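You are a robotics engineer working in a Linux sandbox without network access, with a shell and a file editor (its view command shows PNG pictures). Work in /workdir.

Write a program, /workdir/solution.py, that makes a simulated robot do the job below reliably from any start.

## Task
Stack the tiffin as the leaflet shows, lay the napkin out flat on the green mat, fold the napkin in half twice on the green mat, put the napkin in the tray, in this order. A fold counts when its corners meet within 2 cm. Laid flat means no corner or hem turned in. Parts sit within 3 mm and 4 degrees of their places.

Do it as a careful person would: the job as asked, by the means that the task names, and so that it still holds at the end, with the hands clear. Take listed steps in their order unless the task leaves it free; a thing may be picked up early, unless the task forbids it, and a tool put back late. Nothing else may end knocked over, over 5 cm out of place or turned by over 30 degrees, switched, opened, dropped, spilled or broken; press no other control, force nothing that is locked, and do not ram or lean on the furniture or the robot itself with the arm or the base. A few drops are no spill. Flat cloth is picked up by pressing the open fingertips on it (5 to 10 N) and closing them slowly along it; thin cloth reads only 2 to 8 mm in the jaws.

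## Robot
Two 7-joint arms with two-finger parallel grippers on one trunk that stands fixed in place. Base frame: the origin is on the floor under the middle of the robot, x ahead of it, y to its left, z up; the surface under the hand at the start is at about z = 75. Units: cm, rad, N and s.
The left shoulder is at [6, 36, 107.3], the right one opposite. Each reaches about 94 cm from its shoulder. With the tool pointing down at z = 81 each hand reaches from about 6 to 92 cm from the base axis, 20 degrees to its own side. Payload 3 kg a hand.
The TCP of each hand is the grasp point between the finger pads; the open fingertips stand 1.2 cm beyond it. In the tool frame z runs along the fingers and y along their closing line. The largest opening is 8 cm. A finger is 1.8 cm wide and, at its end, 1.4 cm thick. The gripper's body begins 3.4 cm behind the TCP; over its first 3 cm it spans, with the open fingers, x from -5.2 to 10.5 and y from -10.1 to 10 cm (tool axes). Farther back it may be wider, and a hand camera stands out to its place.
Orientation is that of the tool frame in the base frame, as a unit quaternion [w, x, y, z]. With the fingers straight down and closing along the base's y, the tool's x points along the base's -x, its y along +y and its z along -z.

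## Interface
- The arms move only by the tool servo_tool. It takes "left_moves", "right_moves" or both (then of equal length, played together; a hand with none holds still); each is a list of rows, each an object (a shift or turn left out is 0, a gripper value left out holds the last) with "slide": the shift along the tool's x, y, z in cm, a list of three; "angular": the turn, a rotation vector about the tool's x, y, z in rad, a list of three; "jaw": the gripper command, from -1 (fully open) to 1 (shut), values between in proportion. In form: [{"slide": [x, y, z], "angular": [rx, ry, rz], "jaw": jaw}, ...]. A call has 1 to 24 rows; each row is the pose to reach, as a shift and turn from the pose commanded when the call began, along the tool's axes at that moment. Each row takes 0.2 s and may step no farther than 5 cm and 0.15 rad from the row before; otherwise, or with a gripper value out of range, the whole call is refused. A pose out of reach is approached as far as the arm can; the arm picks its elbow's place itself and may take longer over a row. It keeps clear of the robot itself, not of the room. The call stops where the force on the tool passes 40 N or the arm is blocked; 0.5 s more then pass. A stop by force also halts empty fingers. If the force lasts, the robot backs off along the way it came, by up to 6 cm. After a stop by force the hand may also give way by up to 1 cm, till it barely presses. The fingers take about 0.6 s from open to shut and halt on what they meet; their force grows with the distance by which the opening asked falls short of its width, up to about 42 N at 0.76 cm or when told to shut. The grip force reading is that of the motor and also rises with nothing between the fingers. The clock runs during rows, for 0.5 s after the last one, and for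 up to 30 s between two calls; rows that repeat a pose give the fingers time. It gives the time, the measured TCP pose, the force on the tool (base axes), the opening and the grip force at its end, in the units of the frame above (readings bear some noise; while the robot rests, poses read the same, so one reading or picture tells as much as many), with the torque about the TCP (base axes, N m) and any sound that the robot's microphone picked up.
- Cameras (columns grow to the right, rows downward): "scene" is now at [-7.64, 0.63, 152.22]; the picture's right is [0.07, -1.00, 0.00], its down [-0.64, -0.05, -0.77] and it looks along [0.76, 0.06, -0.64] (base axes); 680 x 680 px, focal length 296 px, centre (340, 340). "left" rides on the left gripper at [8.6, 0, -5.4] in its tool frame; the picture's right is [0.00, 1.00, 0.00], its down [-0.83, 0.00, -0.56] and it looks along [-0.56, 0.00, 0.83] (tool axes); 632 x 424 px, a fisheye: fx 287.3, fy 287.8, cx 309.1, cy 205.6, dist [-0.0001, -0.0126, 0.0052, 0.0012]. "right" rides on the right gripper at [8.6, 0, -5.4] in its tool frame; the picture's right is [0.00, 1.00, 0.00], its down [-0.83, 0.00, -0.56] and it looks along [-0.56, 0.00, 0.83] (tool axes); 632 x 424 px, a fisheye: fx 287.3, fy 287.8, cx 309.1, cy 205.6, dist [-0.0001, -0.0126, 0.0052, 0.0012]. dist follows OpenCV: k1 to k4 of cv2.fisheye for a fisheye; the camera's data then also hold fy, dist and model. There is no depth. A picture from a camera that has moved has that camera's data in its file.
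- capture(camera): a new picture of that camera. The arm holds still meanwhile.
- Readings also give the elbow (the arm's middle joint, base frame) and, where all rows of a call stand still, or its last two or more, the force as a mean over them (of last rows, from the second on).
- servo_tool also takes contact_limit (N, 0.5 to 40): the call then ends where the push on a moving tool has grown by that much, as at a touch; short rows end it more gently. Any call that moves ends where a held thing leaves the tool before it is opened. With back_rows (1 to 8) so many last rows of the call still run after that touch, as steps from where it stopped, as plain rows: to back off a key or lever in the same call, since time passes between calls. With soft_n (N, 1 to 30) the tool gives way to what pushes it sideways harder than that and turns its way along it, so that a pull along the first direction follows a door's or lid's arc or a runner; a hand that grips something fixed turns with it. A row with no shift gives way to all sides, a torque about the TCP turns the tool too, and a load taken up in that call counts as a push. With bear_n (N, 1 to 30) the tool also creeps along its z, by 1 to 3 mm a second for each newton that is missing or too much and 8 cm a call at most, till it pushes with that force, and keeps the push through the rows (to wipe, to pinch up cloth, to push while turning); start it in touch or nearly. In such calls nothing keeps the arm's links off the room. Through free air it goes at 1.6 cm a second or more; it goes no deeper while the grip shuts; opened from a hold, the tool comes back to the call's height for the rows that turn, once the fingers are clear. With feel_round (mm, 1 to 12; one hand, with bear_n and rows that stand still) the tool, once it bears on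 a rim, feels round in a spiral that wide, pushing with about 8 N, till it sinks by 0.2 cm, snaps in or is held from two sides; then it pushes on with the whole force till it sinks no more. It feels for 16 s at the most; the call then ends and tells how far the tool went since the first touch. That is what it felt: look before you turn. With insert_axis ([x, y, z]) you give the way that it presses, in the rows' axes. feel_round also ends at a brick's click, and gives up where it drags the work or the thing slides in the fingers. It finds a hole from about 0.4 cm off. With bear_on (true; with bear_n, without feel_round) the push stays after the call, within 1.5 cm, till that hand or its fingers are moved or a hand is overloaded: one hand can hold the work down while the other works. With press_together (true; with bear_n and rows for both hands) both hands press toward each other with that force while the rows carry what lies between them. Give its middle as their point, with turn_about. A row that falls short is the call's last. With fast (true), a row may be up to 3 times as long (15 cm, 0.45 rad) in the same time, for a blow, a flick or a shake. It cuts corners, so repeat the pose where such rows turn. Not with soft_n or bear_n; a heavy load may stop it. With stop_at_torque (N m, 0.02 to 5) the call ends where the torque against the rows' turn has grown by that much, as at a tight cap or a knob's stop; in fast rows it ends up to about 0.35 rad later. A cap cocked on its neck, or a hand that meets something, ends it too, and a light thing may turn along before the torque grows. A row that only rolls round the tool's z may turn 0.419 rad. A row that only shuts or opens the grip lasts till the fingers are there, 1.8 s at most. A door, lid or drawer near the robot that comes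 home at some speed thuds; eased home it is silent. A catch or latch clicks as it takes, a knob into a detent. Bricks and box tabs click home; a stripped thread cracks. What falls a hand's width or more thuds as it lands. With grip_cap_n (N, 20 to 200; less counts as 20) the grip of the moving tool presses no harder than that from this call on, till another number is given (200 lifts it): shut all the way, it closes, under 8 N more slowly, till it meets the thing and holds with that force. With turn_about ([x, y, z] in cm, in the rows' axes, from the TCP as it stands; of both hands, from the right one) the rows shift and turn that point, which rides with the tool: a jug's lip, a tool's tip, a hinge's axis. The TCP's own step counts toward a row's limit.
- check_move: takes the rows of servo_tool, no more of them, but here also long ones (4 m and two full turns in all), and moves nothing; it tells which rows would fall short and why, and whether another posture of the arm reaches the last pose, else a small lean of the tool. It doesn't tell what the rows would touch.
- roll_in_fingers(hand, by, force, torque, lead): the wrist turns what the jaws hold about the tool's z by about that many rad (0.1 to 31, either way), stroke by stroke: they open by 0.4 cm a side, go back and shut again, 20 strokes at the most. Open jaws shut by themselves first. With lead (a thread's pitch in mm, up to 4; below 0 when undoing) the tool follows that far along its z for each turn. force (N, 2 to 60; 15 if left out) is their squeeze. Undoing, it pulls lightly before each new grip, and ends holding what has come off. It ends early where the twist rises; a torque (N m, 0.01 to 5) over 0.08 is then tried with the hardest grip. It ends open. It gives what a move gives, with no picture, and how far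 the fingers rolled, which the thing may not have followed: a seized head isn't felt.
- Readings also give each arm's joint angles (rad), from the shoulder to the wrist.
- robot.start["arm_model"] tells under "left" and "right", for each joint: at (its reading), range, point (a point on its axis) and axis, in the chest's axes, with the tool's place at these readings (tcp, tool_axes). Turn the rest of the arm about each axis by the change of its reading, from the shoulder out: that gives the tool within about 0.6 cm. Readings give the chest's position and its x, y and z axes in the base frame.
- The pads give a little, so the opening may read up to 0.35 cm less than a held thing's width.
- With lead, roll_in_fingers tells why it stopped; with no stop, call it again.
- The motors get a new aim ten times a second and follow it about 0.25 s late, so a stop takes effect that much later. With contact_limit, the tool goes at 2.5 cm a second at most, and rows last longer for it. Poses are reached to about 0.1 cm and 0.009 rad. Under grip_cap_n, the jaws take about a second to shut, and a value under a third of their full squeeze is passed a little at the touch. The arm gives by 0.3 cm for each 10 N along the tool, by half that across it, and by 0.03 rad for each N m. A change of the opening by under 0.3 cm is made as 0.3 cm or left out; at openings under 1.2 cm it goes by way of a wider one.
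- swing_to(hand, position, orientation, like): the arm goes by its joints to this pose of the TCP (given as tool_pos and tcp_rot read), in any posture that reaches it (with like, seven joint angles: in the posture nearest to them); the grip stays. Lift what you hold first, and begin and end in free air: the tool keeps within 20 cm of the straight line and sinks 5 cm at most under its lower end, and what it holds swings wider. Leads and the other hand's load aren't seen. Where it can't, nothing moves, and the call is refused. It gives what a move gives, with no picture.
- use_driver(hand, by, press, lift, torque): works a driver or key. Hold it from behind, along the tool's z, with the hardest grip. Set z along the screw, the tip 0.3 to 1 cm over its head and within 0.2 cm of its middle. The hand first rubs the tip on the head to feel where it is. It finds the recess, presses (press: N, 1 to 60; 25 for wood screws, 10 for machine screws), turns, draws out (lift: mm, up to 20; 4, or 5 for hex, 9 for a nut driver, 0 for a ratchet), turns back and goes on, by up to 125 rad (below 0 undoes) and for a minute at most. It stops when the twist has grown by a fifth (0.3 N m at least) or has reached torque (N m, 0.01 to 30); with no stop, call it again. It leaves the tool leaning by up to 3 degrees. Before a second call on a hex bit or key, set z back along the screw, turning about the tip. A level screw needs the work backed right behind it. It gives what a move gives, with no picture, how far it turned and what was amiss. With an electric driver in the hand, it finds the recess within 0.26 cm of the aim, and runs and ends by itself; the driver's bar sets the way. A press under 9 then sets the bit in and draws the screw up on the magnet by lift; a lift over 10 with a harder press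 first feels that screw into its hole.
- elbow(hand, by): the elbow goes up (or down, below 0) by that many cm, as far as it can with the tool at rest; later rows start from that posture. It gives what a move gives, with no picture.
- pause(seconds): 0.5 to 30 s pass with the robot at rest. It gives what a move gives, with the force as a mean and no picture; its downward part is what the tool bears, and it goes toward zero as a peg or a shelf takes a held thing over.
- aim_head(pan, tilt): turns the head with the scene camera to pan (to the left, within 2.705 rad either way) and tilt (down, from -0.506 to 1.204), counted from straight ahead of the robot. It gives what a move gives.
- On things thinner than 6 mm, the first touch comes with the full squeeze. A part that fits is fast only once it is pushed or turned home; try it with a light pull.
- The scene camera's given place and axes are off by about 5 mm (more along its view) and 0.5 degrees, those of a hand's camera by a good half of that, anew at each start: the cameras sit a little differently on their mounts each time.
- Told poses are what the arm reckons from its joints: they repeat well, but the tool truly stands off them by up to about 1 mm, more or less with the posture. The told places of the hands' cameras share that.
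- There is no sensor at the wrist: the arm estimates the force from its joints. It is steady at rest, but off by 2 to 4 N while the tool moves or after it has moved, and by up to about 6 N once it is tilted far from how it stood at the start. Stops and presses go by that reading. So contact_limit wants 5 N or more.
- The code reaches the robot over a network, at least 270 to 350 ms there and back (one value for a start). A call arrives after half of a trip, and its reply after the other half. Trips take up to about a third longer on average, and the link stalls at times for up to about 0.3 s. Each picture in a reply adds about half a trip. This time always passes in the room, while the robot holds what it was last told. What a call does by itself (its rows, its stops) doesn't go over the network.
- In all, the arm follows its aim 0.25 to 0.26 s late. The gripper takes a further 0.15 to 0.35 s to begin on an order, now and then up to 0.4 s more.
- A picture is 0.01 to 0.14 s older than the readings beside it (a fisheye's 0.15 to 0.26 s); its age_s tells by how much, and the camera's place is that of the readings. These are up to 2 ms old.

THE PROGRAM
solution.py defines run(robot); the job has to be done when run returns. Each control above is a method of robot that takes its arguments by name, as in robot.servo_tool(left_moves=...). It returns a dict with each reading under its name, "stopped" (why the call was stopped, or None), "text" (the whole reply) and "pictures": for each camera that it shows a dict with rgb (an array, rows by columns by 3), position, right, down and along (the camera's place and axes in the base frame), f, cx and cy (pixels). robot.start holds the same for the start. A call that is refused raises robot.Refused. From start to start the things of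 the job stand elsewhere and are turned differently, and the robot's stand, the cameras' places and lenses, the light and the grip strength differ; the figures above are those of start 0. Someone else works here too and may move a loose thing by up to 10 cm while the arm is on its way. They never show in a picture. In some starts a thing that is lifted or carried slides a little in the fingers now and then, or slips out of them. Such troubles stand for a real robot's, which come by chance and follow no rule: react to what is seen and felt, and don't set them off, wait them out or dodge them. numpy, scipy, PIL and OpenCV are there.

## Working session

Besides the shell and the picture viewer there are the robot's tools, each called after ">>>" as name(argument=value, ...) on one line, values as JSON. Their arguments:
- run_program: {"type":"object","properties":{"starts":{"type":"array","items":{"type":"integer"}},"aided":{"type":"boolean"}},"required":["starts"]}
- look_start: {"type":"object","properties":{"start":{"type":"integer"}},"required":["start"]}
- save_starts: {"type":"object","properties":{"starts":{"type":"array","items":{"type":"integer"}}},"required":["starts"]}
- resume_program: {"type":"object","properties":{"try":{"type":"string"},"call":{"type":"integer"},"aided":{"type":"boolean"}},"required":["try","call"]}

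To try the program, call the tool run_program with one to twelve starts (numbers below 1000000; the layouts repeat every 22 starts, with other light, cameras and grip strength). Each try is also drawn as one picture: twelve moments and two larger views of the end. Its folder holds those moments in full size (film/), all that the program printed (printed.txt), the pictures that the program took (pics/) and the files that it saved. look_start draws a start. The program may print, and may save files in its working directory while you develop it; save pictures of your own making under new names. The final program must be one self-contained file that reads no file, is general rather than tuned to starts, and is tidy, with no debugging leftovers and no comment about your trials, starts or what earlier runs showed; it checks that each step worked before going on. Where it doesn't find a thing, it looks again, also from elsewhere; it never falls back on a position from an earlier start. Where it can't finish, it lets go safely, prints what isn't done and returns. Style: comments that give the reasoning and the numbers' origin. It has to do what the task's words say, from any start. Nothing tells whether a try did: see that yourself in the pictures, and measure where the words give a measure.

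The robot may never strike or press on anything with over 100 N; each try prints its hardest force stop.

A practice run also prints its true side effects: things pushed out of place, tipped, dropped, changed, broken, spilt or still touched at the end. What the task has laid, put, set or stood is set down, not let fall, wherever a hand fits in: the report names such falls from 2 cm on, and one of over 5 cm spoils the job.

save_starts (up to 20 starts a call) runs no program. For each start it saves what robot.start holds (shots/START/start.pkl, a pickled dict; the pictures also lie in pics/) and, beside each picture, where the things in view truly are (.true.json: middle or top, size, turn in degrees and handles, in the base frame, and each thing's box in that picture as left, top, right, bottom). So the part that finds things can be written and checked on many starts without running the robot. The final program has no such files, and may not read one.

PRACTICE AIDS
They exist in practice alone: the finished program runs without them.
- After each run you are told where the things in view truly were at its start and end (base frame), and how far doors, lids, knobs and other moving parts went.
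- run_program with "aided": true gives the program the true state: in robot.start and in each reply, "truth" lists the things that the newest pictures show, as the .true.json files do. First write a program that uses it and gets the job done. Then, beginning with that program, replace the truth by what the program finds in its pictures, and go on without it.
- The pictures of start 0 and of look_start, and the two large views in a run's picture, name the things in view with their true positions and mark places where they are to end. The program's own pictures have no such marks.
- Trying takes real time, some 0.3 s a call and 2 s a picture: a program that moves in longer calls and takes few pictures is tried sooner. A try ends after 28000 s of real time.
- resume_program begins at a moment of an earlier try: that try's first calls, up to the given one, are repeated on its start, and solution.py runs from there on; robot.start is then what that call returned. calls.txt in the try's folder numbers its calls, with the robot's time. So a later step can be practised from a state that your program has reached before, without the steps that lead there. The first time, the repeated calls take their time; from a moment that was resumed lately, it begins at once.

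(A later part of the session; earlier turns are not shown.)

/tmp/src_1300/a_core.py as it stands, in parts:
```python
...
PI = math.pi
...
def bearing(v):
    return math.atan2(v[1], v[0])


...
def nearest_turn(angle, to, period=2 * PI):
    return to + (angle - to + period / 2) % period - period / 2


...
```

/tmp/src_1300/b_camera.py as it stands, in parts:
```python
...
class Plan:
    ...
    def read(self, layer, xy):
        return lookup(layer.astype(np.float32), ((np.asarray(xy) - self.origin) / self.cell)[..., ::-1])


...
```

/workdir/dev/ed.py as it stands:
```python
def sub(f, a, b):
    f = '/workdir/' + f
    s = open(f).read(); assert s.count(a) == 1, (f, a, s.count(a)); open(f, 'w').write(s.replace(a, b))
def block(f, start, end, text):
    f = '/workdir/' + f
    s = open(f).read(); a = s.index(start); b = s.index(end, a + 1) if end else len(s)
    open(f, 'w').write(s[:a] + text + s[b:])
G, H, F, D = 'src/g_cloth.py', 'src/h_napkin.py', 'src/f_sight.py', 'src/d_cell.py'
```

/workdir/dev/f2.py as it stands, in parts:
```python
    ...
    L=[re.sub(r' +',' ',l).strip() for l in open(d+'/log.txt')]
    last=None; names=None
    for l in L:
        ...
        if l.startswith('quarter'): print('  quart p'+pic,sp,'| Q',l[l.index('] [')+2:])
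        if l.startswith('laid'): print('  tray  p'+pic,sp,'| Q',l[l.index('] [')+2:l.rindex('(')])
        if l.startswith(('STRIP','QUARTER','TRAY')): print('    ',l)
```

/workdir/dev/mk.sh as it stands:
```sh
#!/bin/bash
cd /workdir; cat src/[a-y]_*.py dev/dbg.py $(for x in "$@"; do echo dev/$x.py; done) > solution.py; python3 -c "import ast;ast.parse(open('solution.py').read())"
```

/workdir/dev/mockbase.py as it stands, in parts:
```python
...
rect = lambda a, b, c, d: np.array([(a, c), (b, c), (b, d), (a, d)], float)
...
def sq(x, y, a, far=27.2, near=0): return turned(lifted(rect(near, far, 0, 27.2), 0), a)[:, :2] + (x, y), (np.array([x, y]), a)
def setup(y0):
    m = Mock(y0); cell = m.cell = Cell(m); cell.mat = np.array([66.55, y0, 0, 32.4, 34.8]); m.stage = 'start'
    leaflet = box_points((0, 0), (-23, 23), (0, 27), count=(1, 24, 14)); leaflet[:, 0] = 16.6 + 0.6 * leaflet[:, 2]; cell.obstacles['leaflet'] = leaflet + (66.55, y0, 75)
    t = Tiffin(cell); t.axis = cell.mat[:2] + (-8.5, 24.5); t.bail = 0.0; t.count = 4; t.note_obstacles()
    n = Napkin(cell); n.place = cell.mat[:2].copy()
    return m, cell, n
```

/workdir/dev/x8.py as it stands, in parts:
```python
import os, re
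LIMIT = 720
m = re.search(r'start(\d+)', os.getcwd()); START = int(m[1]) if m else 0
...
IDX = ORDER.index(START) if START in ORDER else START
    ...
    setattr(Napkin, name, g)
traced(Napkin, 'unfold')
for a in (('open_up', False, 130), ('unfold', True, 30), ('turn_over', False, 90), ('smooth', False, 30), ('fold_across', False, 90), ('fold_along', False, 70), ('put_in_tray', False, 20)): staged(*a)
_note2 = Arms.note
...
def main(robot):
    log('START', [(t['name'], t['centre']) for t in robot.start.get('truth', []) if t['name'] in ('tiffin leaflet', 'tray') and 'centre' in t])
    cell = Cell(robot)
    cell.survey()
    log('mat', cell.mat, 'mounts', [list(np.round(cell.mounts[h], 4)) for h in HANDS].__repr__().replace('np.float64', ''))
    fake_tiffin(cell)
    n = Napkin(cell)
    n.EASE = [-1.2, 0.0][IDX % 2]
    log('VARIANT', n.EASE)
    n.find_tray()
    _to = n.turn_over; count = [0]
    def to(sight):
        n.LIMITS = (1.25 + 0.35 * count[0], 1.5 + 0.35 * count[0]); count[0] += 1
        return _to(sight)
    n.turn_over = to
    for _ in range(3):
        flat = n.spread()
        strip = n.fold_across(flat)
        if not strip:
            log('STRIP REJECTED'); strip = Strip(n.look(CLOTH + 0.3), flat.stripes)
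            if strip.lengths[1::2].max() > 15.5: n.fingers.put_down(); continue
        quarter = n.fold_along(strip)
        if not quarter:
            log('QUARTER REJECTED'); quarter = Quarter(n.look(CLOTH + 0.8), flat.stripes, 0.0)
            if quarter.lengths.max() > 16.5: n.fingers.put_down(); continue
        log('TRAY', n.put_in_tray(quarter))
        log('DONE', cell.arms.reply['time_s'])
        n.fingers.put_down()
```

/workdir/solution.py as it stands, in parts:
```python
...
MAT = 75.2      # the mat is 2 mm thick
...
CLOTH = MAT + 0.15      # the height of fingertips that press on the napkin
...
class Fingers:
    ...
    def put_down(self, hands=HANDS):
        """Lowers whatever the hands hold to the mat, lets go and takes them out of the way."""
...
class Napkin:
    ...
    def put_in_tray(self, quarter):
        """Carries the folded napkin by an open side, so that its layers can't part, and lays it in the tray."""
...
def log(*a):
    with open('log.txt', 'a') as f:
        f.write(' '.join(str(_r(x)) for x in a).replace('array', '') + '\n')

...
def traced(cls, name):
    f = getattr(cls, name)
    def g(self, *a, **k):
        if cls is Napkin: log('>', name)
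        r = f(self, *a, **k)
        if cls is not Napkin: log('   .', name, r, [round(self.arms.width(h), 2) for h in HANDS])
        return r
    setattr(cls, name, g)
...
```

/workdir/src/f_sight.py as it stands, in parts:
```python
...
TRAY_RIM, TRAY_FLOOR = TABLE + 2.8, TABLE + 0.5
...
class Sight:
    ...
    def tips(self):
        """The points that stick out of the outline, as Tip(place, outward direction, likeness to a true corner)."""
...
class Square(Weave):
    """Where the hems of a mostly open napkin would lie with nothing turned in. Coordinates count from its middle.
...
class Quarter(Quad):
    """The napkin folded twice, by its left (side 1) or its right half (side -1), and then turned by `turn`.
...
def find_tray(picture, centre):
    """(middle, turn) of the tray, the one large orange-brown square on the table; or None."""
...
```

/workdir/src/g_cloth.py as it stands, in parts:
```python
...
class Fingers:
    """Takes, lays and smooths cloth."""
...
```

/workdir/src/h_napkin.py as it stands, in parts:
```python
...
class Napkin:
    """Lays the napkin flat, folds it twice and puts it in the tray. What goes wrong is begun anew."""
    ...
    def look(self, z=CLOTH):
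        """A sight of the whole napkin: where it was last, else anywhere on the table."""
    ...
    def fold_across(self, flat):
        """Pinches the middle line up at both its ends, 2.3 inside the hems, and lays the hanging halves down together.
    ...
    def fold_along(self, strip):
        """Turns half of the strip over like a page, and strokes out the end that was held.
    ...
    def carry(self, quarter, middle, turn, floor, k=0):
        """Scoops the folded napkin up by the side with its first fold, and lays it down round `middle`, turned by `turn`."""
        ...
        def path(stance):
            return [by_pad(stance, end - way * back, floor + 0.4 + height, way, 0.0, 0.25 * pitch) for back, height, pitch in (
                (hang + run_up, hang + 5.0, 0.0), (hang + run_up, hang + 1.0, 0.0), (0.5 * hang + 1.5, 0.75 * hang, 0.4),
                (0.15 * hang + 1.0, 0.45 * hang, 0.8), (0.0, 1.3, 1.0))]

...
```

```bash
cd /workdir; cat > dev/m5.py <<'E'
exec(open('/workdir/dev/mockbase.py').read())
print = lambda *a: None
Napkin.peek = lambda *a: None
_st = Fingers.stance
def st_(self, *a, **k):
    r = _st(self, *a, **k); _print('      stance', r and (r[0], r[1][3:].round(2))); return r
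Fingers.stance = st_
for y0, sh in itertools.product((2.5, -7.5, 12.5, 22.5), (-0.7, 0.7)):
    m, cell, n = setup(y0); _print('=====', y0, sh)
    m.poly, m.square = sq(51.2, y0 - 15.1, 0, 25.8)
    n.find_tray()
    s = n.look(); Q = Square(s); Q.shear = sh
    m.stage = 'across'; t = m.t; m.poly = rect(63.2, 76.5, n.lane - 13.6, n.lane + 13.6); m.square = (np.array([49.4, y0 - 15.1]), 0); st = n.fold_across(Q); _print('across', st and (st.tips.round(1).ravel()), round(m.t - t))
    m.stage = 'along'; t = m.t; m.poly = rect(63.2, 76.5, n.lane - 13.6, n.lane - 0.5) if sh < 0 else rect(63.2, 76.5, n.lane + 0.5, n.lane + 13.6); q = n.fold_along(st); _print('along', q, round(m.t - t))
    q = Quarter(n.look(), n.stripes, n.side)
    for k in (0, 1 if sh < 0 else 3, 2):
        m.stage = 'tray%d' % k; t = m.t; turn = nearest_turn(n.tray[1] - bearing(q.out[0]), 0.0, PI / 2); _print('carry', k, n.carry(q, n.tray[0], turn, TRAY_FLOOR, k), round(m.t - t))
    for k, v in m.worst.items(): _print('   ', k, v)
E
python3 dev/m5.py 2>&1 | awk '/stance/{printf "%s", substr($0,13); next} {print}' | sed "s/array//g; s/  */ /g; s/'right'/r/g; s/'left'/l/g" | cut -c1-260
```

```text
===== 2.5 -0.7
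 (r, ([0., 0., 0.])) (r, ([0., 0., 0.]))across [ 76.5 -12.5 76.5 14.5] 58
 (l, ([0., 0., 0.])) (l, ([0. , 0.15, 0. ])) (l, ([0., 0., 0.])) (l, ([-1.57, 0. , -0. ])) (r, ([1.57, 0. , 0. ]))along <__main__.Quarter object at 0x7f7c4bd802d0> 99
 (r, ([1.57, 0. , 0. ])) (r, ([ 2.84, 0. , -0. ]))carry 0 True 42
 (r, ([ 3.14, 0. , -0. ])) (r, ([1.27, 0. , 0. ]))carry 1 True 41
 (r, ([1.57, 0. , 0. ])) (r, ([ 2.84, 0. , -0. ]))carry 2 True 42
===== 2.5 0.7
 (r, ([0., 0., 0.])) (r, ([0., 0., 0.]))across [ 76.5 -12.5 76.5 14.5] 58
 (r, ([0. , 0.04, 0. ])) (l, ([0., 0., 0.])) (l, ([0., 0., 0.])) (l, ([-1.57, 0. , -0. ])) (l, ([-1.57, 0. , -0. ]))along <__main__.Quarter object at 0x7f7c6674ec40> 97
 (r, ([1.57, 0. , 0. ])) (r, ([ 2.84, 0. , -0. ]))carry 0 True 48
 Nonecarry 3 False 0
 (l, ([-1.57, 0. , -0. ])) (r, ([-0.3, 0. , -0. ]))carry 2 True 55
===== -7.5 -0.7
 (l, ([0., 0., 0.])) (l, ([0., 0., 0.]))across [ 76.5 -22.5 76.5 4.5] 64
 (r, ([0., 0., 0.])) (r, ([0., 0., 0.])) (r, ([0., 0., 0.])) (r, ([1.57, 0. , 0. ])) (r, ([1.57, 0. , 0. ]))along <__main__.Quarter object at 0x7f7c66213ac0> 90
 (r, ([1.57, 0. , 0. ])) (r, ([ 2.84, 0. , -0. ]))carry 0 True 42
 (r, ([ 3.14, 0. , -0. ])) (r, ([1.27, 0. , 0. ]))carry 1 True 41
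 (r, ([1.57, 0. , 0. ])) (r, ([ 2.84, 0. , -0. ]))carry 2 True 42
===== -7.5 0.7
 (l, ([0., 0., 0.])) (l, ([0., 0., 0.]))across [ 76.5 -22.5 76.5 4.5] 64
 (r, ([0., 0., 0.])) (r, ([0., 0., 0.])) (r, ([0., 0., 0.])) (r, ([1.57, 0. , 0. ])) (r, ([1.57, 0. , 0. ]))along <__main__.Quarter object at 0x7f7c6623de50> 89
 (r, ([1.57, 0. , 0. ])) (r, ([ 2.84, 0. , -0. ]))carry 0 True 43
 (r, ([ 3.14, 0. , -0. ])) (r, ([1.27, 0. , 0. ]))carry 3 True 44
 (r, ([1.57, 0. , 0.12])) (r, ([-0.3, 0. , -0. ]))carry 2 True 44
===== 12.5 -0.7
 (r, ([0., 0., 0.])) (r, ([0. , 0.12, 0. ]))across [76.5 -2.5 76.5 24.5] 64
 (l, ([0., 0., 0.])) (l, ([0., 0., 0.])) (l, ([0., 0., 0.])) (l, ([-1.57, 0. , -0. ])) (r, ([1.57, 0. , 0. ]))along <__main__.Quarter object at 0x7f7c4bd6e350> 92
 (r, ([1.57, 0. , 0. ])) (r, ([ 2.84, 0. , -0. ]))carry 0 True 42
 (r, ([ 3.14, 0. , -0. ])) (r, ([1.27, 0. , 0. ]))carry 1 True 41
 (r, ([1.57, 0. , 0.15])) (r, ([-0.3, 0. , -0. ]))carry 2 True 42
===== 12.5 0.7
 (r, ([0., 0., 0.])) (r, ([0. , 0.12, 0. ]))across [76.5 -2.5 76.5 24.5] 64
 (l, ([0., 0., 0.])) (l, ([0., 0., 0.])) (l, ([0., 0., 0.])) (l, ([-1.57, 0. , -0. ])) (l, ([-1.57, 0. , -0. ]))along <__main__.Quarter object at 0x7f7c4c27b710> 90
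 (r, ([1.57, 0. , 0.08])) (r, ([ 2.84, 0. , -0. ]))carry 0 True 48
 (l, ([0., 0., 0.])) (l, ([-1.87, -0. , -0. ]))carry 3 True 49
 (l, ([-1.57, 0. , -0. ])) (l, ([-0.3, 0. , -0. ]))carry 2 True 44
===== 22.5 -0.7
 (r, ([0., 0., 0.])) (l, ([0., 0., 0.]))across [76.5 7.5 76.5 34.5] 66
 (l, ([0., 0., 0.])) (l, ([0., 0., 0.])) (l, ([0., 0., 0.])) (l, ([-1.57, 0. , -0. ])) (l, ([-1.57, 0. , -0. ]))along <__main__.Quarter object at 0x7f7c4bd916d0> 90
 (l, ([-1.57, 0. , -0. ])) (l, ([-0.3, 0. , -0. ]))carry 0 True 42
 (l, ([0., 0., 0.])) (l, ([-1.87, -0. , -0. ]))carry 1 True 41
 (l, ([-1.57, 0. , -0. ])) (l, ([-0.3, 0. , -0. ]))carry 2 True 42
 ('across', r, 'stretch') (72.24, ([72.35, 9.45, 81.86, 1.57, -0.2 , 0.28]))
===== 22.5 0.7
 (r, ([0., 0., 0.])) (l, ([0., 0., 0.]))across [76.5 7.5 76.5 34.5] 66
 (l, ([0., 0., 0.])) (l, ([0., 0., 0.])) (l, ([0., 0., 0.])) (l, ([-1.57, 0. , -0. ])) (l, ([-1.57, 0. , -0. ]))along <__main__.Quarter object at 0x7f7c4bd91810> 90
 (l, ([-1.57, 0. , -0. ])) (l, ([-0.3, 0. , -0. ]))carry 0 True 43
 (l, ([0., 0., 0.])) (l, ([-1.87, -0. , -0. ]))carry 3 True 44
 (l, ([-1.57, 0. , -0. ])) (l, ([-0.3, 0. , -0. ]))carry 2 True 44
 ('across', r, 'stretch') (72.24, ([72.35, 9.45, 81.86, 1.57, -0.2 , 0.28]))
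```

```bash
cd /workdir; python3 - <<'E'
import sys; sys.path.insert(0,'/workdir/dev')
from ed import *
X='dev/x8.py'
sub(X,"LIMIT = 720","LIMIT = 780")
block(X,"ORDER =","IDX =","ORDER = [132, 134, 135, 136, 137, 138, 139, 140, 141, 142, 177, 195]\n")
sub(X,"traced(Napkin, 'unfold')\n","")
sub(X,"('unfold', True, 30), ","")
sub(X,"    n.EASE = [-1.2, 0.0][IDX % 2]\n    log('VARIANT', n.EASE)\n","")
sub(X,"Quarter(n.look(CLOTH + 0.8), flat.stripes, 0.0)\n            if quarter.lengths.max() > 16.5: n.fingers.put_down(); continue\n        log('TRAY', n.put_in_tray(quarter))",
"""Quarter(n.look(CLOTH + 0.8), flat.stripes, n.side)
            if quarter.lengths.max() > 16.5: n.fingers.put_down(); continue
        ks = [0, 1 if n.side > 0 else 2][::1 if IDX % 3 else -1]
        log('> trial', ks[0])
        n.carry(quarter, np.array([68.0, n.lane - 3 * n.side]), 0.0, MAT, ks[0])
        quarter = Quarter(n.look(CLOTH + 0.8), flat.stripes, n.side)
        log('quarter', quarter.corners.ravel(), quarter.lengths, quarter.gaps, quarter.excess, 'S', quarter.fit, quarter.tip - quarter.open_corner)
        if quarter.lengths.max() > 16.5: n.fingers.put_down(); continue
        log('TRAY', n.put_in_tray(quarter, ks[1]))""")
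sub('dev/f2.py',"if l.startswith('laid'): print('  tray  p'+pic,sp,'| Q',l[l.index('] [')+2:l.rindex('(')])","if l.startswith(('carry','fold_along','. gather')): print('    ',l)\n        if l.startswith('pic') and prev.startswith('@'): print('  '+prev[:9],'p'+pic,sp)\n        prev=l\n        if l.startswith('> open_up'): names=None")
sub('dev/f2.py',"last=None; names=None","last=None; names=None; prev=''")
E
dev/mk.sh x6 x8; python3 -m pyflakes solution.py 2>/dev/null | head
```

```text
(no output)
```

>>> run_program(starts=[132,134,135,136,137,138,139,140,141,142,177,195], aided=true)

```text
start 132: the program ran to its end; ended at 741 s after 281 calls; force stops 0; side effects: none; picture: runs/074_start132/film.png
truly, at the start (base frame, cm): rice tin middle [54.9, 39.4, 77.3], turned -90.0 degrees; dal tin middle [72.2, 27.0, 77.3], turned -91.0 degrees; stew tin middle [66.4, 43.2, 77.3], turned -89.0 degrees; tiffin lid middle [85.0, 38.6, 76.7], turned -87.0 degrees; napkin middle [84.3, -33.9, 76.7], its own corners [[83.0, -24.0, 75.3], [88.5, -30.8, 75.1], [91.6, -40.3, 75.1], [76.8, -33.1, 75.1]], 26% lying open; green mat top [66.5, 2.5, 75.2], turned 90.0 degrees; tray top [56.5, -30.0, 75.5], turned -106.0 degrees; tiffin carrier middle [58.7, 27.0, 82.0], turned -90.0 degrees; tray middle [56.5, -30.0, 76.4], turned -106.0 degrees
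truly, at the end (base frame, cm): rice tin middle [54.9, 39.4, 77.3], turned -90.0 degrees; dal tin middle [72.2, 27.0, 77.3], turned -91.0 degrees; stew tin middle [66.4, 43.2, 77.3], turned -89.0 degrees; tiffin lid middle [85.0, 38.6, 76.7], turned -87.0 degrees; napkin middle [57.7, -29.5, 75.9], its own corners [[61.7, -37.3, 75.6], [62.4, -36.8, 77.8], [59.6, -37.1, 75.9], [62.0, -36.0, 76.0]], 26% lying open; green mat top [66.5, 2.5, 75.2], turned 90.0 degrees; tray top [56.6, -30.0, 75.5], turned -106.0 degrees; tray middle [56.6, -30.0, 76.4], turned -106.0 degrees; salt cup middle [58.0, 66.5, 77.0], turned -90.0 degrees; turmeric cup middle [58.0, 75.5, 77.0], turned -90.0 degrees; spice scoop middle [59.0, 58.0, 75.5], turned -20.0 degrees; spice box lid middle [73.5, 69.0, 76.8], turned -90.0 degrees; spice box middle [66.0, 92.5, 77.3], turned -90.0 degrees

start 134: the program ran to its end; ended at 656 s after 234 calls; force stops 1, the hardest at 40 N; side effects: none; picture: runs/074_start134/film.png
truly, at the start (base frame, cm): rice tin middle [56.4, 43.0, 77.3], turned -68.0 degrees; dal tin middle [72.5, 27.0, 77.3], turned -90.0 degrees; stew tin middle [70.7, 41.3, 77.3], turned -95.0 degrees; tiffin lid middle [84.5, 35.0, 76.7], turned -77.0 degrees; napkin middle [84.3, -33.9, 76.7], its own corners [[83.0, -24.0, 75.3], [88.5, -30.8, 75.1], [91.6, -40.3, 75.1], [76.8, -33.1, 75.1]], 26% lying open; green mat top [66.5, 2.5, 75.2], turned 90.0 degrees; tray top [59.4, -30.8, 75.5], turned -108.0 degrees; tiffin carrier middle [58.7, 27.0, 82.0], turned -90.0 degrees; tray middle [59.4, -30.8, 76.4], turned -108.0 degrees; spice scoop middle [59.0, 58.0, 75.5], turned -20.0 degrees; salt cup middle [58.0, 66.5, 77.0], turned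 -90.0 degrees
truly, at the end (base frame, cm): rice tin middle [56.4, 43.0, 77.3], turned -68.0 degrees; dal tin middle [72.5, 27.0, 77.3], turned -90.0 degrees; stew tin middle [70.7, 41.3, 77.3], turned -95.0 degrees; tiffin lid middle [84.5, 35.0, 76.7], turned -77.0 degrees; napkin middle [71.2, -1.3, 75.8], its own corners [[70.7, 10.7, 75.9], [78.0, -2.0, 75.6], [54.1, -7.4, 76.1], [79.1, -12.9, 76.1]], 47% lying open; green mat top [66.5, 2.5, 75.2], turned 90.0 degrees; tray top [59.4, -30.8, 75.5], turned -108.0 degrees; salt cup middle [58.0, 66.5, 77.0], turned -90.0 degrees; turmeric cup middle [58.0, 75.5, 77.0], turned -90.0 degrees; spice scoop middle [59.0, 58.0, 75.5], turned -20.0 degrees; spice box lid middle [73.5, 69.0, 76.8], turned -90.0 degrees; tiffin leaflet middle [93.7, 4.5, 88.3], turned -90.0 degrees; tiffin carrier middle [58.7, 27.0, 82.0], turned -90.0 degrees; tray middle [59.4, -30.8, 76.4], turned -108.0 degrees; spice box middle [66.0, 92.5, 77.3], turned -90.0 degrees

start 135: the program ran to its end; ended at 832 s after 317 calls; force stops 1, the hardest at 40 N; side effects: none; picture: runs/074_start135/film.png
truly, at the start (base frame, cm): rice tin middle [53.2, 43.3, 77.3], turned -68.0 degrees; dal tin middle [71.3, 28.1, 77.3], turned -91.0 degrees; stew tin middle [69.2, 44.3, 77.3], turned -98.0 degrees; tiffin lid middle [86.0, 34.3, 76.7], turned -83.0 degrees; napkin middle [84.3, -33.9, 76.7], its own corners [[83.0, -24.0, 75.3], [88.5, -30.8, 75.1], [91.6, -40.3, 75.1], [76.8, -33.1, 75.1]], 26% lying open; green mat top [66.5, 2.5, 75.2], turned 90.0 degrees; tray top [59.9, -28.2, 75.5], turned -92.0 degrees; tiffin carrier middle [58.7, 27.0, 82.0], turned -90.0 degrees; tray middle [59.9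, -28.2, 76.4], turned -92.0 degrees; spice scoop middle [59.0, 58.0, 75.5], turned -20.0 degrees
truly, at the end (base frame, cm): rice tin middle [53.2, 43.3, 77.3], turned -68.0 degrees; dal tin middle [71.3, 28.1, 77.3], turned -91.0 degrees; stew tin middle [69.2, 44.3, 77.3], turned -98.0 degrees; tiffin lid middle [86.0, 34.3, 76.7], turned -83.0 degrees; napkin middle [59.7, -27.9, 76.2], its own corners [[64.4, -20.5, 75.6], [64.1, -25.3, 75.5], [63.6, -20.3, 77.6], [64.1, -21.0, 76.7]], 25% lying open; green mat top [66.5, 2.5, 75.2], turned 90.0 degrees; tray top [59.9, -28.2, 75.5], turned -92.0 degrees; tray middle [59.9, -28.2, 76.4], turned -92.0 degrees; salt cup middle [58.0, 66.5, 77.0], turned -90.0 degrees; turmeric cup middle [58.0, 75.5, 77.0], turned -90.0 degrees; spice scoop middle [59.0, 58.0, 75.5], turned -20.0 degrees; spice box lid middle [73.5, 69.0, 76.8], turned -90.0 degrees; spice box middle [66.0, 92.5, 77.3], turned -90.0 degrees

start 136: the program ran to its end; ended at 813 s after 303 calls; force stops 0; side effects: none; picture: runs/074_start136/film.png
truly, at the start (base frame, cm): rice tin middle [56.5, 44.5, 77.3], turned -115.0 degrees; dal tin middle [72.5, 27.0, 77.3], turned -90.0 degrees; stew tin middle [70.0, 43.8, 77.3], turned -79.0 degrees; tiffin lid middle [85.9, 33.6, 76.7], turned -106.0 degrees; napkin middle [84.3, -33.9, 76.7], its own corners [[83.0, -24.0, 75.3], [88.5, -30.8, 75.1], [91.6, -40.3, 75.1], [76.8, -33.1, 75.1]], 26% lying open; green mat top [66.5, 2.5, 75.2], turned 90.0 degrees; tray top [54.6, -29.9, 75.5], turned -96.0 degrees; tiffin carrier middle [58.7, 27.0, 82.0], turned -90.0 degrees; tray middle [54.6, -29.9, 76.4], turned -96.0 degrees
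truly, at the end (base frame, cm): rice tin middle [56.5, 44.5, 77.3], turned -115.0 degrees; dal tin middle [72.5, 27.0, 77.3], turned -90.0 degrees; stew tin middle [70.0, 43.8, 77.3], turned -79.0 degrees; tiffin lid middle [85.9, 33.6, 76.7], turned -106.0 degrees; napkin middle [68.4, 0.2, 76.1], its own corners [[74.3, -8.0, 75.8], [73.4, -8.5, 75.3], [72.1, -8.3, 75.3], [69.0, -0.8, 75.3]], 27% lying open; green mat top [66.5, 2.5, 75.2], turned 90.0 degrees; tray top [54.6, -29.9, 75.5], turned -96.0 degrees; salt cup middle [58.0, 66.5, 77.0], turned -90.0 degrees; turmeric cup middle [58.0, 75.5, 77.0], turned -90.0 degrees; spice scoop middle [59.0, 58.0, 75.5], turned -20.0 degrees; tiffin leaflet middle [92.6, 3.3, 88.3], turned -91.0 degrees; spice box lid middle [73.5, 69.0, 76.8], turned -90.0 degrees; tiffin carrier middle [58.7, 27.0, 82.0], turned -90.0 degrees; spice box middle [66.0, 92.5, 77.3], turned -90.0 degrees; tray middle [54.6, -29.9, 76.4], turned -96.0 degrees

start 137: the program ran to its end; ended at 660 s after 256 calls; force stops 0; side effects: none; picture: runs/074_start137/film.png
truly, at the start (base frame, cm): rice tin middle [52.0, 44.4, 77.3], turned -82.0 degrees; dal tin middle [71.5, 28.4, 77.3], turned -91.0 degrees; stew tin middle [71.7, 40.2, 77.3], turned -88.0 degrees; tiffin lid middle [84.1, 31.9, 76.7], turned -94.0 degrees; napkin middle [84.3, -33.9, 76.7], its own corners [[83.0, -24.0, 75.3], [88.5, -30.8, 75.1], [91.6, -40.3, 75.1], [76.8, -33.1, 75.1]], 26% lying open; green mat top [66.5, 2.5, 75.2], turned 90.0 degrees; tray top [60.7, -29.5, 75.5], turned -99.0 degrees; tiffin carrier middle [58.7, 27.0, 82.0], turned -90.0 degrees; tray middle [60.7, -29.5, 76.4], turned -99.0 degrees; spice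 scoop middle [59.0, 58.0, 75.5], turned -20.0 degrees
truly, at the end (base frame, cm): rice tin middle [52.0, 44.4, 77.3], turned -82.0 degrees; dal tin middle [71.5, 28.4, 77.3], turned -91.0 degrees; stew tin middle [71.7, 40.2, 77.3], turned -88.0 degrees; tiffin lid middle [84.1, 31.9, 76.7], turned -94.0 degrees; napkin middle [48.0, -9.0, 76.0], its own corners [[45.5, -13.2, 75.1], [61.7, -6.0, 75.3], [48.2, -15.6, 75.7], [47.1, -15.9, 75.1]], 30% lying open; green mat top [66.5, 2.5, 75.2], turned 90.0 degrees; tray top [60.7, -29.5, 75.5], turned -99.0 degrees; salt cup middle [58.0, 66.5, 77.0], turned -90.0 degrees; turmeric cup middle [58.0, 75.5, 77.0], turned -90.0 degrees; spice scoop middle [59.0, 58.0, 75.5], turned -20.0 degrees; spice box lid middle [73.5, 69.0, 76.8], turned -90.0 degrees; tray middle [60.7, -29.5, 76.4], turned -99.0 degrees; spice box middle [66.0, 92.5, 77.3], turned -90.0 degrees; tiffin carrier middle [58.7, 27.0, 82.0], turned -90.0 degrees

start 138: the program ran to its end; ended at 683 s after 240 calls; force stops 1, the hardest at 40 N; side effects: none; picture: runs/074_start138/film.png
truly, at the start (base frame, cm): rice tin middle [54.4, 50.8, 77.3], turned -113.0 degrees; dal tin middle [72.6, 37.0, 77.3], turned -90.0 degrees; stew tin middle [68.7, 54.4, 77.3], turned -95.0 degrees; tiffin lid middle [86.0, 46.7, 76.7], turned -118.0 degrees; napkin middle [84.3, -23.9, 76.7], its own corners [[83.0, -14.0, 75.3], [88.5, -20.9, 75.1], [91.6, -30.3, 75.1], [76.7, -23.1, 75.1]], 26% lying open; green mat top [66.5, 12.5, 75.2], turned 90.0 degrees; tray top [58.6, -17.7, 75.5], turned -87.0 degrees; tray middle [58.6, -17.7, 76.4], turned -87.0 degrees; salt cup middle [58.1, 76.5, 77.0], turned -90.0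 degrees; spice scoop middle [59.1, 68.0, 75.5], turned -20.0 degrees; turmeric cup middle [58.1, 85.5, 77.0], turned -90.0 degrees
truly, at the end (base frame, cm): rice tin middle [54.4, 50.8, 77.3], turned -113.0 degrees; dal tin middle [72.6, 37.0, 77.3], turned -90.0 degrees; stew tin middle [68.7, 54.4, 77.3], turned -95.0 degrees; napkin middle [71.0, -2.9, 75.9], its own corners [[55.7, 8.0, 75.3], [81.7, 7.4, 75.5], [81.0, -17.5, 75.1], [69.7, -7.2, 75.1]], 58% lying open; green mat top [66.5, 12.5, 75.2], turned 90.0 degrees; tray top [58.6, -17.7, 75.5], turned -87.0 degrees; tray middle [58.6, -17.7, 76.4], turned -87.0 degrees; tiffin leaflet middle [92.9, 15.7, 88.3], turned -88.0 degrees

start 139: the program ran to its end; ended at 795 s after 301 calls; force stops 0; side effects: none; picture: runs/074_start139/film.png
truly, at the start (base frame, cm): rice tin middle [54.2, 51.6, 77.3], turned -97.0 degrees; dal tin middle [72.6, 37.0, 77.3], turned -90.0 degrees; stew tin middle [68.6, 53.9, 77.3], turned -72.0 degrees; tiffin lid middle [84.0, 49.1, 76.7], turned -97.0 degrees; napkin middle [84.3, -23.9, 76.7], its own corners [[83.0, -14.0, 75.3], [88.5, -20.9, 75.1], [91.6, -30.3, 75.1], [76.7, -23.1, 75.1]], 26% lying open; green mat top [66.5, 12.5, 75.2], turned 90.0 degrees; tray top [52.4, -21.6, 75.5], turned -118.0 degrees; tiffin carrier middle [58.7, 37.0, 82.0], turned -90.0 degrees; tray middle [52.4, -21.6, 76.4], turned -118.0 degrees; spice scoop middle [59.1, 68.0, 75.5], turned -20.0 degrees
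truly, at the end (base frame, cm): rice tin middle [54.2, 51.6, 77.3], turned -97.0 degrees; dal tin middle [72.6, 37.0, 77.3], turned -90.0 degrees; stew tin middle [68.6, 53.9, 77.3], turned -72.0 degrees; tiffin lid middle [84.0, 49.1, 76.7], turned -97.0 degrees; napkin middle [67.5, 14.3, 75.7], its own corners [[72.8, 21.2, 76.1], [73.0, 20.4, 75.4], [72.4, 20.5, 75.3], [72.5, 18.0, 77.7]], 24% lying open; green mat top [66.5, 12.5, 75.2], turned 90.0 degrees; tray top [52.4, -21.6, 75.5], turned -118.0 degrees; tiffin leaflet middle [92.8, 15.9, 88.3], turned -89.0 degrees; tiffin carrier middle [58.7, 37.0, 82.0], turned -90.0 degrees

start 140: the program ran to its end; ended at 686 s after 268 calls; force stops 0; side effects: none; picture: runs/074_start140/film.png
truly, at the start (base frame, cm): rice tin middle [56.4, 41.8, 77.3], turned -64.0 degrees; dal tin middle [71.3, 27.9, 77.3], turned -89.0 degrees; stew tin middle [71.3, 40.2, 77.3], turned -90.0 degrees; tiffin lid middle [85.7, 38.0, 76.7], turned -92.0 degrees; napkin middle [84.3, -33.9, 76.7], its own corners [[83.0, -24.0, 75.3], [88.5, -30.8, 75.1], [91.6, -40.3, 75.1], [76.8, -33.1, 75.1]], 26% lying open; green mat top [66.5, 2.5, 75.2], turned 90.0 degrees; tray top [61.4, -33.6, 75.5], turned -87.0 degrees; tiffin carrier middle [58.7, 27.0, 82.0], turned -90.0 degrees; tray middle [61.4, -33.6, 76.4], turned -87.0 degrees; spice scoop middle [59.0, 58.0, 75.5], turned -20.0 degrees
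truly, at the end (base frame, cm): rice tin middle [56.4, 41.8, 77.3], turned -64.0 degrees; dal tin middle [71.3, 27.9, 77.3], turned -89.0 degrees; stew tin middle [71.3, 40.2, 77.3], turned -90.0 degrees; tiffin lid middle [85.7, 38.0, 76.7], turned -92.0 degrees; napkin middle [48.6, -9.5, 76.5], its own corners [[54.4, -4.6, 75.6], [52.7, -9.8, 75.3], [51.8, -10.9, 76.0], [59.7, -5.4, 75.3]], 24% lying open; green mat top [66.5, 2.5, 75.2], turned 90.0 degrees; tray top [61.4, -33.6, 75.5], turned -87.0 degrees; salt cup middle [58.0, 66.5, 77.0], turned -90.0 degrees; turmeric cup middle [58.0, 75.5, 77.0], turned -90.0 degrees; spice scoop middle [59.0, 58.0, 75.5], turned -20.0 degrees; spice box lid middle [73.5, 69.0, 76.8], turned -90.0 degrees; tray middle [61.4, -33.6, 76.4], turned -87.0 degrees; spice box middle [66.0, 92.5, 77.3], turned -90.0 degrees; tiffin carrier middle [58.7, 27.0, 82.0], turned -90.0 degrees

start 141: the program ran to its end; ended at 767 s after 279 calls; force stops 1, the hardest at 40 N; side effects: none; picture: runs/074_start141/film.png
truly, at the start (base frame, cm): rice tin middle [54.0, 51.2, 77.3], turned -81.0 degrees; dal tin middle [71.9, 36.9, 77.3], turned -95.0 degrees; stew tin middle [67.6, 55.0, 77.3], turned -85.0 degrees; tiffin lid middle [86.3, 44.0, 76.7], turned -101.0 degrees; napkin middle [84.3, -23.9, 76.7], its own corners [[83.0, -14.0, 75.3], [88.5, -20.8, 75.1], [91.6, -30.3, 75.1], [76.8, -23.1, 75.1]], 26% lying open; green mat top [66.5, 12.5, 75.2], turned 90.0 degrees; tray top [60.3, -21.1, 75.5], turned -99.0 degrees; tray middle [60.3, -21.1, 76.4], turned -99.0 degrees; tiffin carrier middle [58.7, 37.0, 82.0], turned -90.0 degrees
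truly, at the end (base frame, cm): rice tin middle [54.0, 51.2, 77.3], turned -81.0 degrees; dal tin middle [71.9, 36.9, 77.3], turned -95.0 degrees; stew tin middle [67.6, 55.0, 77.3], turned -85.0 degrees; tiffin lid middle [86.3, 44.0, 76.7], turned -101.0 degrees; napkin middle [68.3, 7.7, 75.6], its own corners [[73.8, 1.4, 76.8], [74.9, 3.8, 75.3], [74.0, 0.5, 75.8], [72.4, 2.4, 75.4]], 27% lying open; green mat top [66.5, 12.5, 75.2], turned 90.0 degrees; tray top [60.3, -21.1, 75.5], turned -99.0 degrees; tiffin leaflet middle [93.7, 14.5, 88.3], turned -90.0 degrees; tiffin carrier middle [58.7, 37.0, 82.0], turned -90.0 degrees; tray middle [60.3, -21.1, 76.4], turned -99.0 degrees

start 142: the program ran to its end; ended at 717 s after 283 calls; force stops 0; side effects: none; picture: runs/074_start142/film.png
truly, at the start (base frame, cm): rice tin middle [44.8, 36.0, 77.3], turned -104.0 degrees; dal tin middle [71.4, 27.9, 77.3], turned -87.0 degrees; stew tin middle [64.9, 40.9, 77.3], turned -107.0 degrees; tiffin lid middle [81.0, 39.8, 76.7], turned -93.0 degrees; napkin middle [84.3, -33.9, 76.7], its own corners [[83.0, -24.0, 75.3], [88.5, -30.8, 75.1], [91.6, -40.3, 75.1], [76.8, -33.1, 75.1]], 26% lying open; green mat top [66.5, 2.5, 75.2], turned 90.0 degrees; tray top [56.2, -30.4, 75.5], turned -97.0 degrees; tiffin carrier middle [58.7, 27.0, 82.0], turned -90.0 degrees; tray middle [56.2, -30.4, 76.4], turned -97.0 degrees; tiffin leaflet middle [93.2, 4.2, 88.3], turned -90.0 degrees; spice scoop middle [59.0, 58.0, 75.5], turned -20.0 degrees
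truly, at the end (base frame, cm): rice tin middle [44.8, 36.0, 77.3], turned -104.0 degrees; dal tin middle [71.4, 27.9, 77.3], turned -87.0 degrees; stew tin middle [64.9, 40.9, 77.3], turned -107.0 degrees; tiffin lid middle [81.0, 39.8, 76.7], turned -93.0 degrees; napkin middle [70.1, -3.4, 75.9], its own corners [[71.9, -8.2, 75.3], [68.6, -10.5, 77.8], [75.9, 12.6, 77.0], [57.4, 1.3, 77.0]], 52% lying open; green mat top [66.5, 2.5, 75.2], turned 90.0 degrees; tray top [56.2, -30.4, 75.5], turned -97.0 degrees; salt cup middle [58.0, 66.5, 77.0], turned -90.0 degrees; turmeric cup middle [58.0, 75.5, 77.0], turned -90.0 degrees; spice scoop middle [59.0, 58.0, 75.5], turned -20.0 degrees; spice box lid middle [73.5, 69.0, 76.8], turned -90.0 degrees; tiffin leaflet middle [93.2, 4.2, 88.3], turned -90.0 degrees; tiffin carrier middle [58.7, 27.0, 82.0], turned -90.0 degrees; spice box middle [66.0, 92.5, 77.3], turned -90.0 degrees; tray middle [56.2, -30.4, 76.4], turned -97.0 degrees

start 177: the program ran to its end; ended at 764 s after 299 calls; force stops 0; side effects: none; picture: runs/074_start177/film.png
truly, at the start (base frame, cm): rice tin middle [45.2, 27.4, 77.3], turned -92.0 degrees; dal tin middle [71.8, 16.8, 77.3], turned -92.0 degrees; stew tin middle [69.9, 31.5, 77.3], turned -76.0 degrees; tiffin lid middle [84.2, 28.3, 76.7], turned -78.0 degrees; napkin middle [84.4, -43.9, 76.7], its own corners [[83.0, -34.0, 75.3], [88.5, -40.8, 75.1], [91.6, -50.3, 75.1], [76.8, -43.1, 75.1]], 26% lying open; green mat top [66.6, -7.5, 75.2], turned 90.0 degrees; tray top [60.5, -39.4, 75.5], turned -93.0 degrees; tiffin carrier middle [58.7, 17.0, 82.0], turned -90.0 degrees; tray middle [60.5, -39.4, 76.4], turned -93.0 degrees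; spice scoop middle [59.0, 48.0, 75.5], turned -20.0 degrees
truly, at the end (base frame, cm): rice tin middle [45.2, 27.4, 77.3], turned -92.0 degrees; dal tin middle [71.8, 16.8, 77.3], turned -92.0 degrees; stew tin middle [69.9, 31.5, 77.3], turned -76.0 degrees; tiffin lid middle [84.2, 28.3, 76.7], turned -78.0 degrees; napkin middle [61.1, -40.1, 76.0], its own corners [[65.3, -46.1, 76.2], [65.9, -44.8, 75.6], [67.6, -48.0, 76.1], [67.4, -47.9, 75.6]], 27% lying open; green mat top [66.6, -7.5, 75.2], turned 90.0 degrees; tray top [60.5, -39.4, 75.5], turned -93.0 degrees; tray middle [60.5, -39.4, 76.4], turned -93.0 degrees; turmeric cup middle [58.0, 65.5, 77.0], turned -90.0 degrees; salt cup middle [58.0, 56.5, 77.0], turned -90.0 degrees; spice box lid middle [73.5, 59.0, 76.8], turned -90.0 degrees; spice scoop middle [59.0, 48.0, 75.5], turned -20.0 degrees; spice box middle [66.0, 82.5, 77.3], turned -90.0 degrees; cumin cup middle [67.0, 99.5, 77.0], turned -90.0 degrees; spice box leaflet middle [93.4, 82.5, 88.3], turned -90.0 degrees

start 195: the program ran to its end; ended at 734 s after 291 calls; force stops 0; side effects: none; picture: runs/074_start195/film.png
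truly, at the start (base frame, cm): rice tin middle [54.1, 61.7, 77.3], turned -89.0 degrees; dal tin middle [72.6, 47.0, 77.3], turned -90.0 degrees; stew tin middle [66.7, 62.5, 77.3], turned -98.0 degrees; tiffin lid middle [79.9, 61.8, 76.7], turned -96.0 degrees; napkin middle [84.3, -13.9, 76.7], its own corners [[83.0, -4.0, 75.3], [88.5, -10.9, 75.1], [91.6, -20.3, 75.1], [76.7, -13.1, 75.1]], 26% lying open; green mat top [66.5, 22.5, 75.2], turned 90.0 degrees; tray top [54.8, -12.6, 75.5], turned -121.0 degrees; tiffin carrier middle [58.7, 47.0, 82.0], turned -90.0 degrees; tray middle [54.8, -12.6, 76.4], turned -121.0 degrees; spice scoop middle [59.1, 78.0, 75.5], turned -20.0 degrees
truly, at the end (base frame, cm): rice tin middle [54.1, 61.7, 77.3], turned -89.0 degrees; dal tin middle [72.6, 47.0, 77.3], turned -90.0 degrees; stew tin middle [66.7, 62.5, 77.3], turned -98.0 degrees; tiffin lid middle [79.9, 61.8, 76.7], turned -96.0 degrees; napkin middle [64.7, 21.5, 75.4], its own corners [[51.1, 35.0, 75.5], [76.9, 35.1, 76.2], [78.5, 7.9, 75.4], [52.1, 9.7, 76.1]], 94% lying open; green mat top [66.5, 22.5, 75.2], turned 90.0 degrees; tray top [54.8, -12.6, 75.5], turned -121.0 degrees; tiffin leaflet middle [93.1, 24.2, 88.3], turned -88.0 degrees; tiffin carrier middle [58.7, 47.0, 82.0], turned -90.0 degrees; tray middle [54.8, -12.6, 76.4], turned -121.0 degrees
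```

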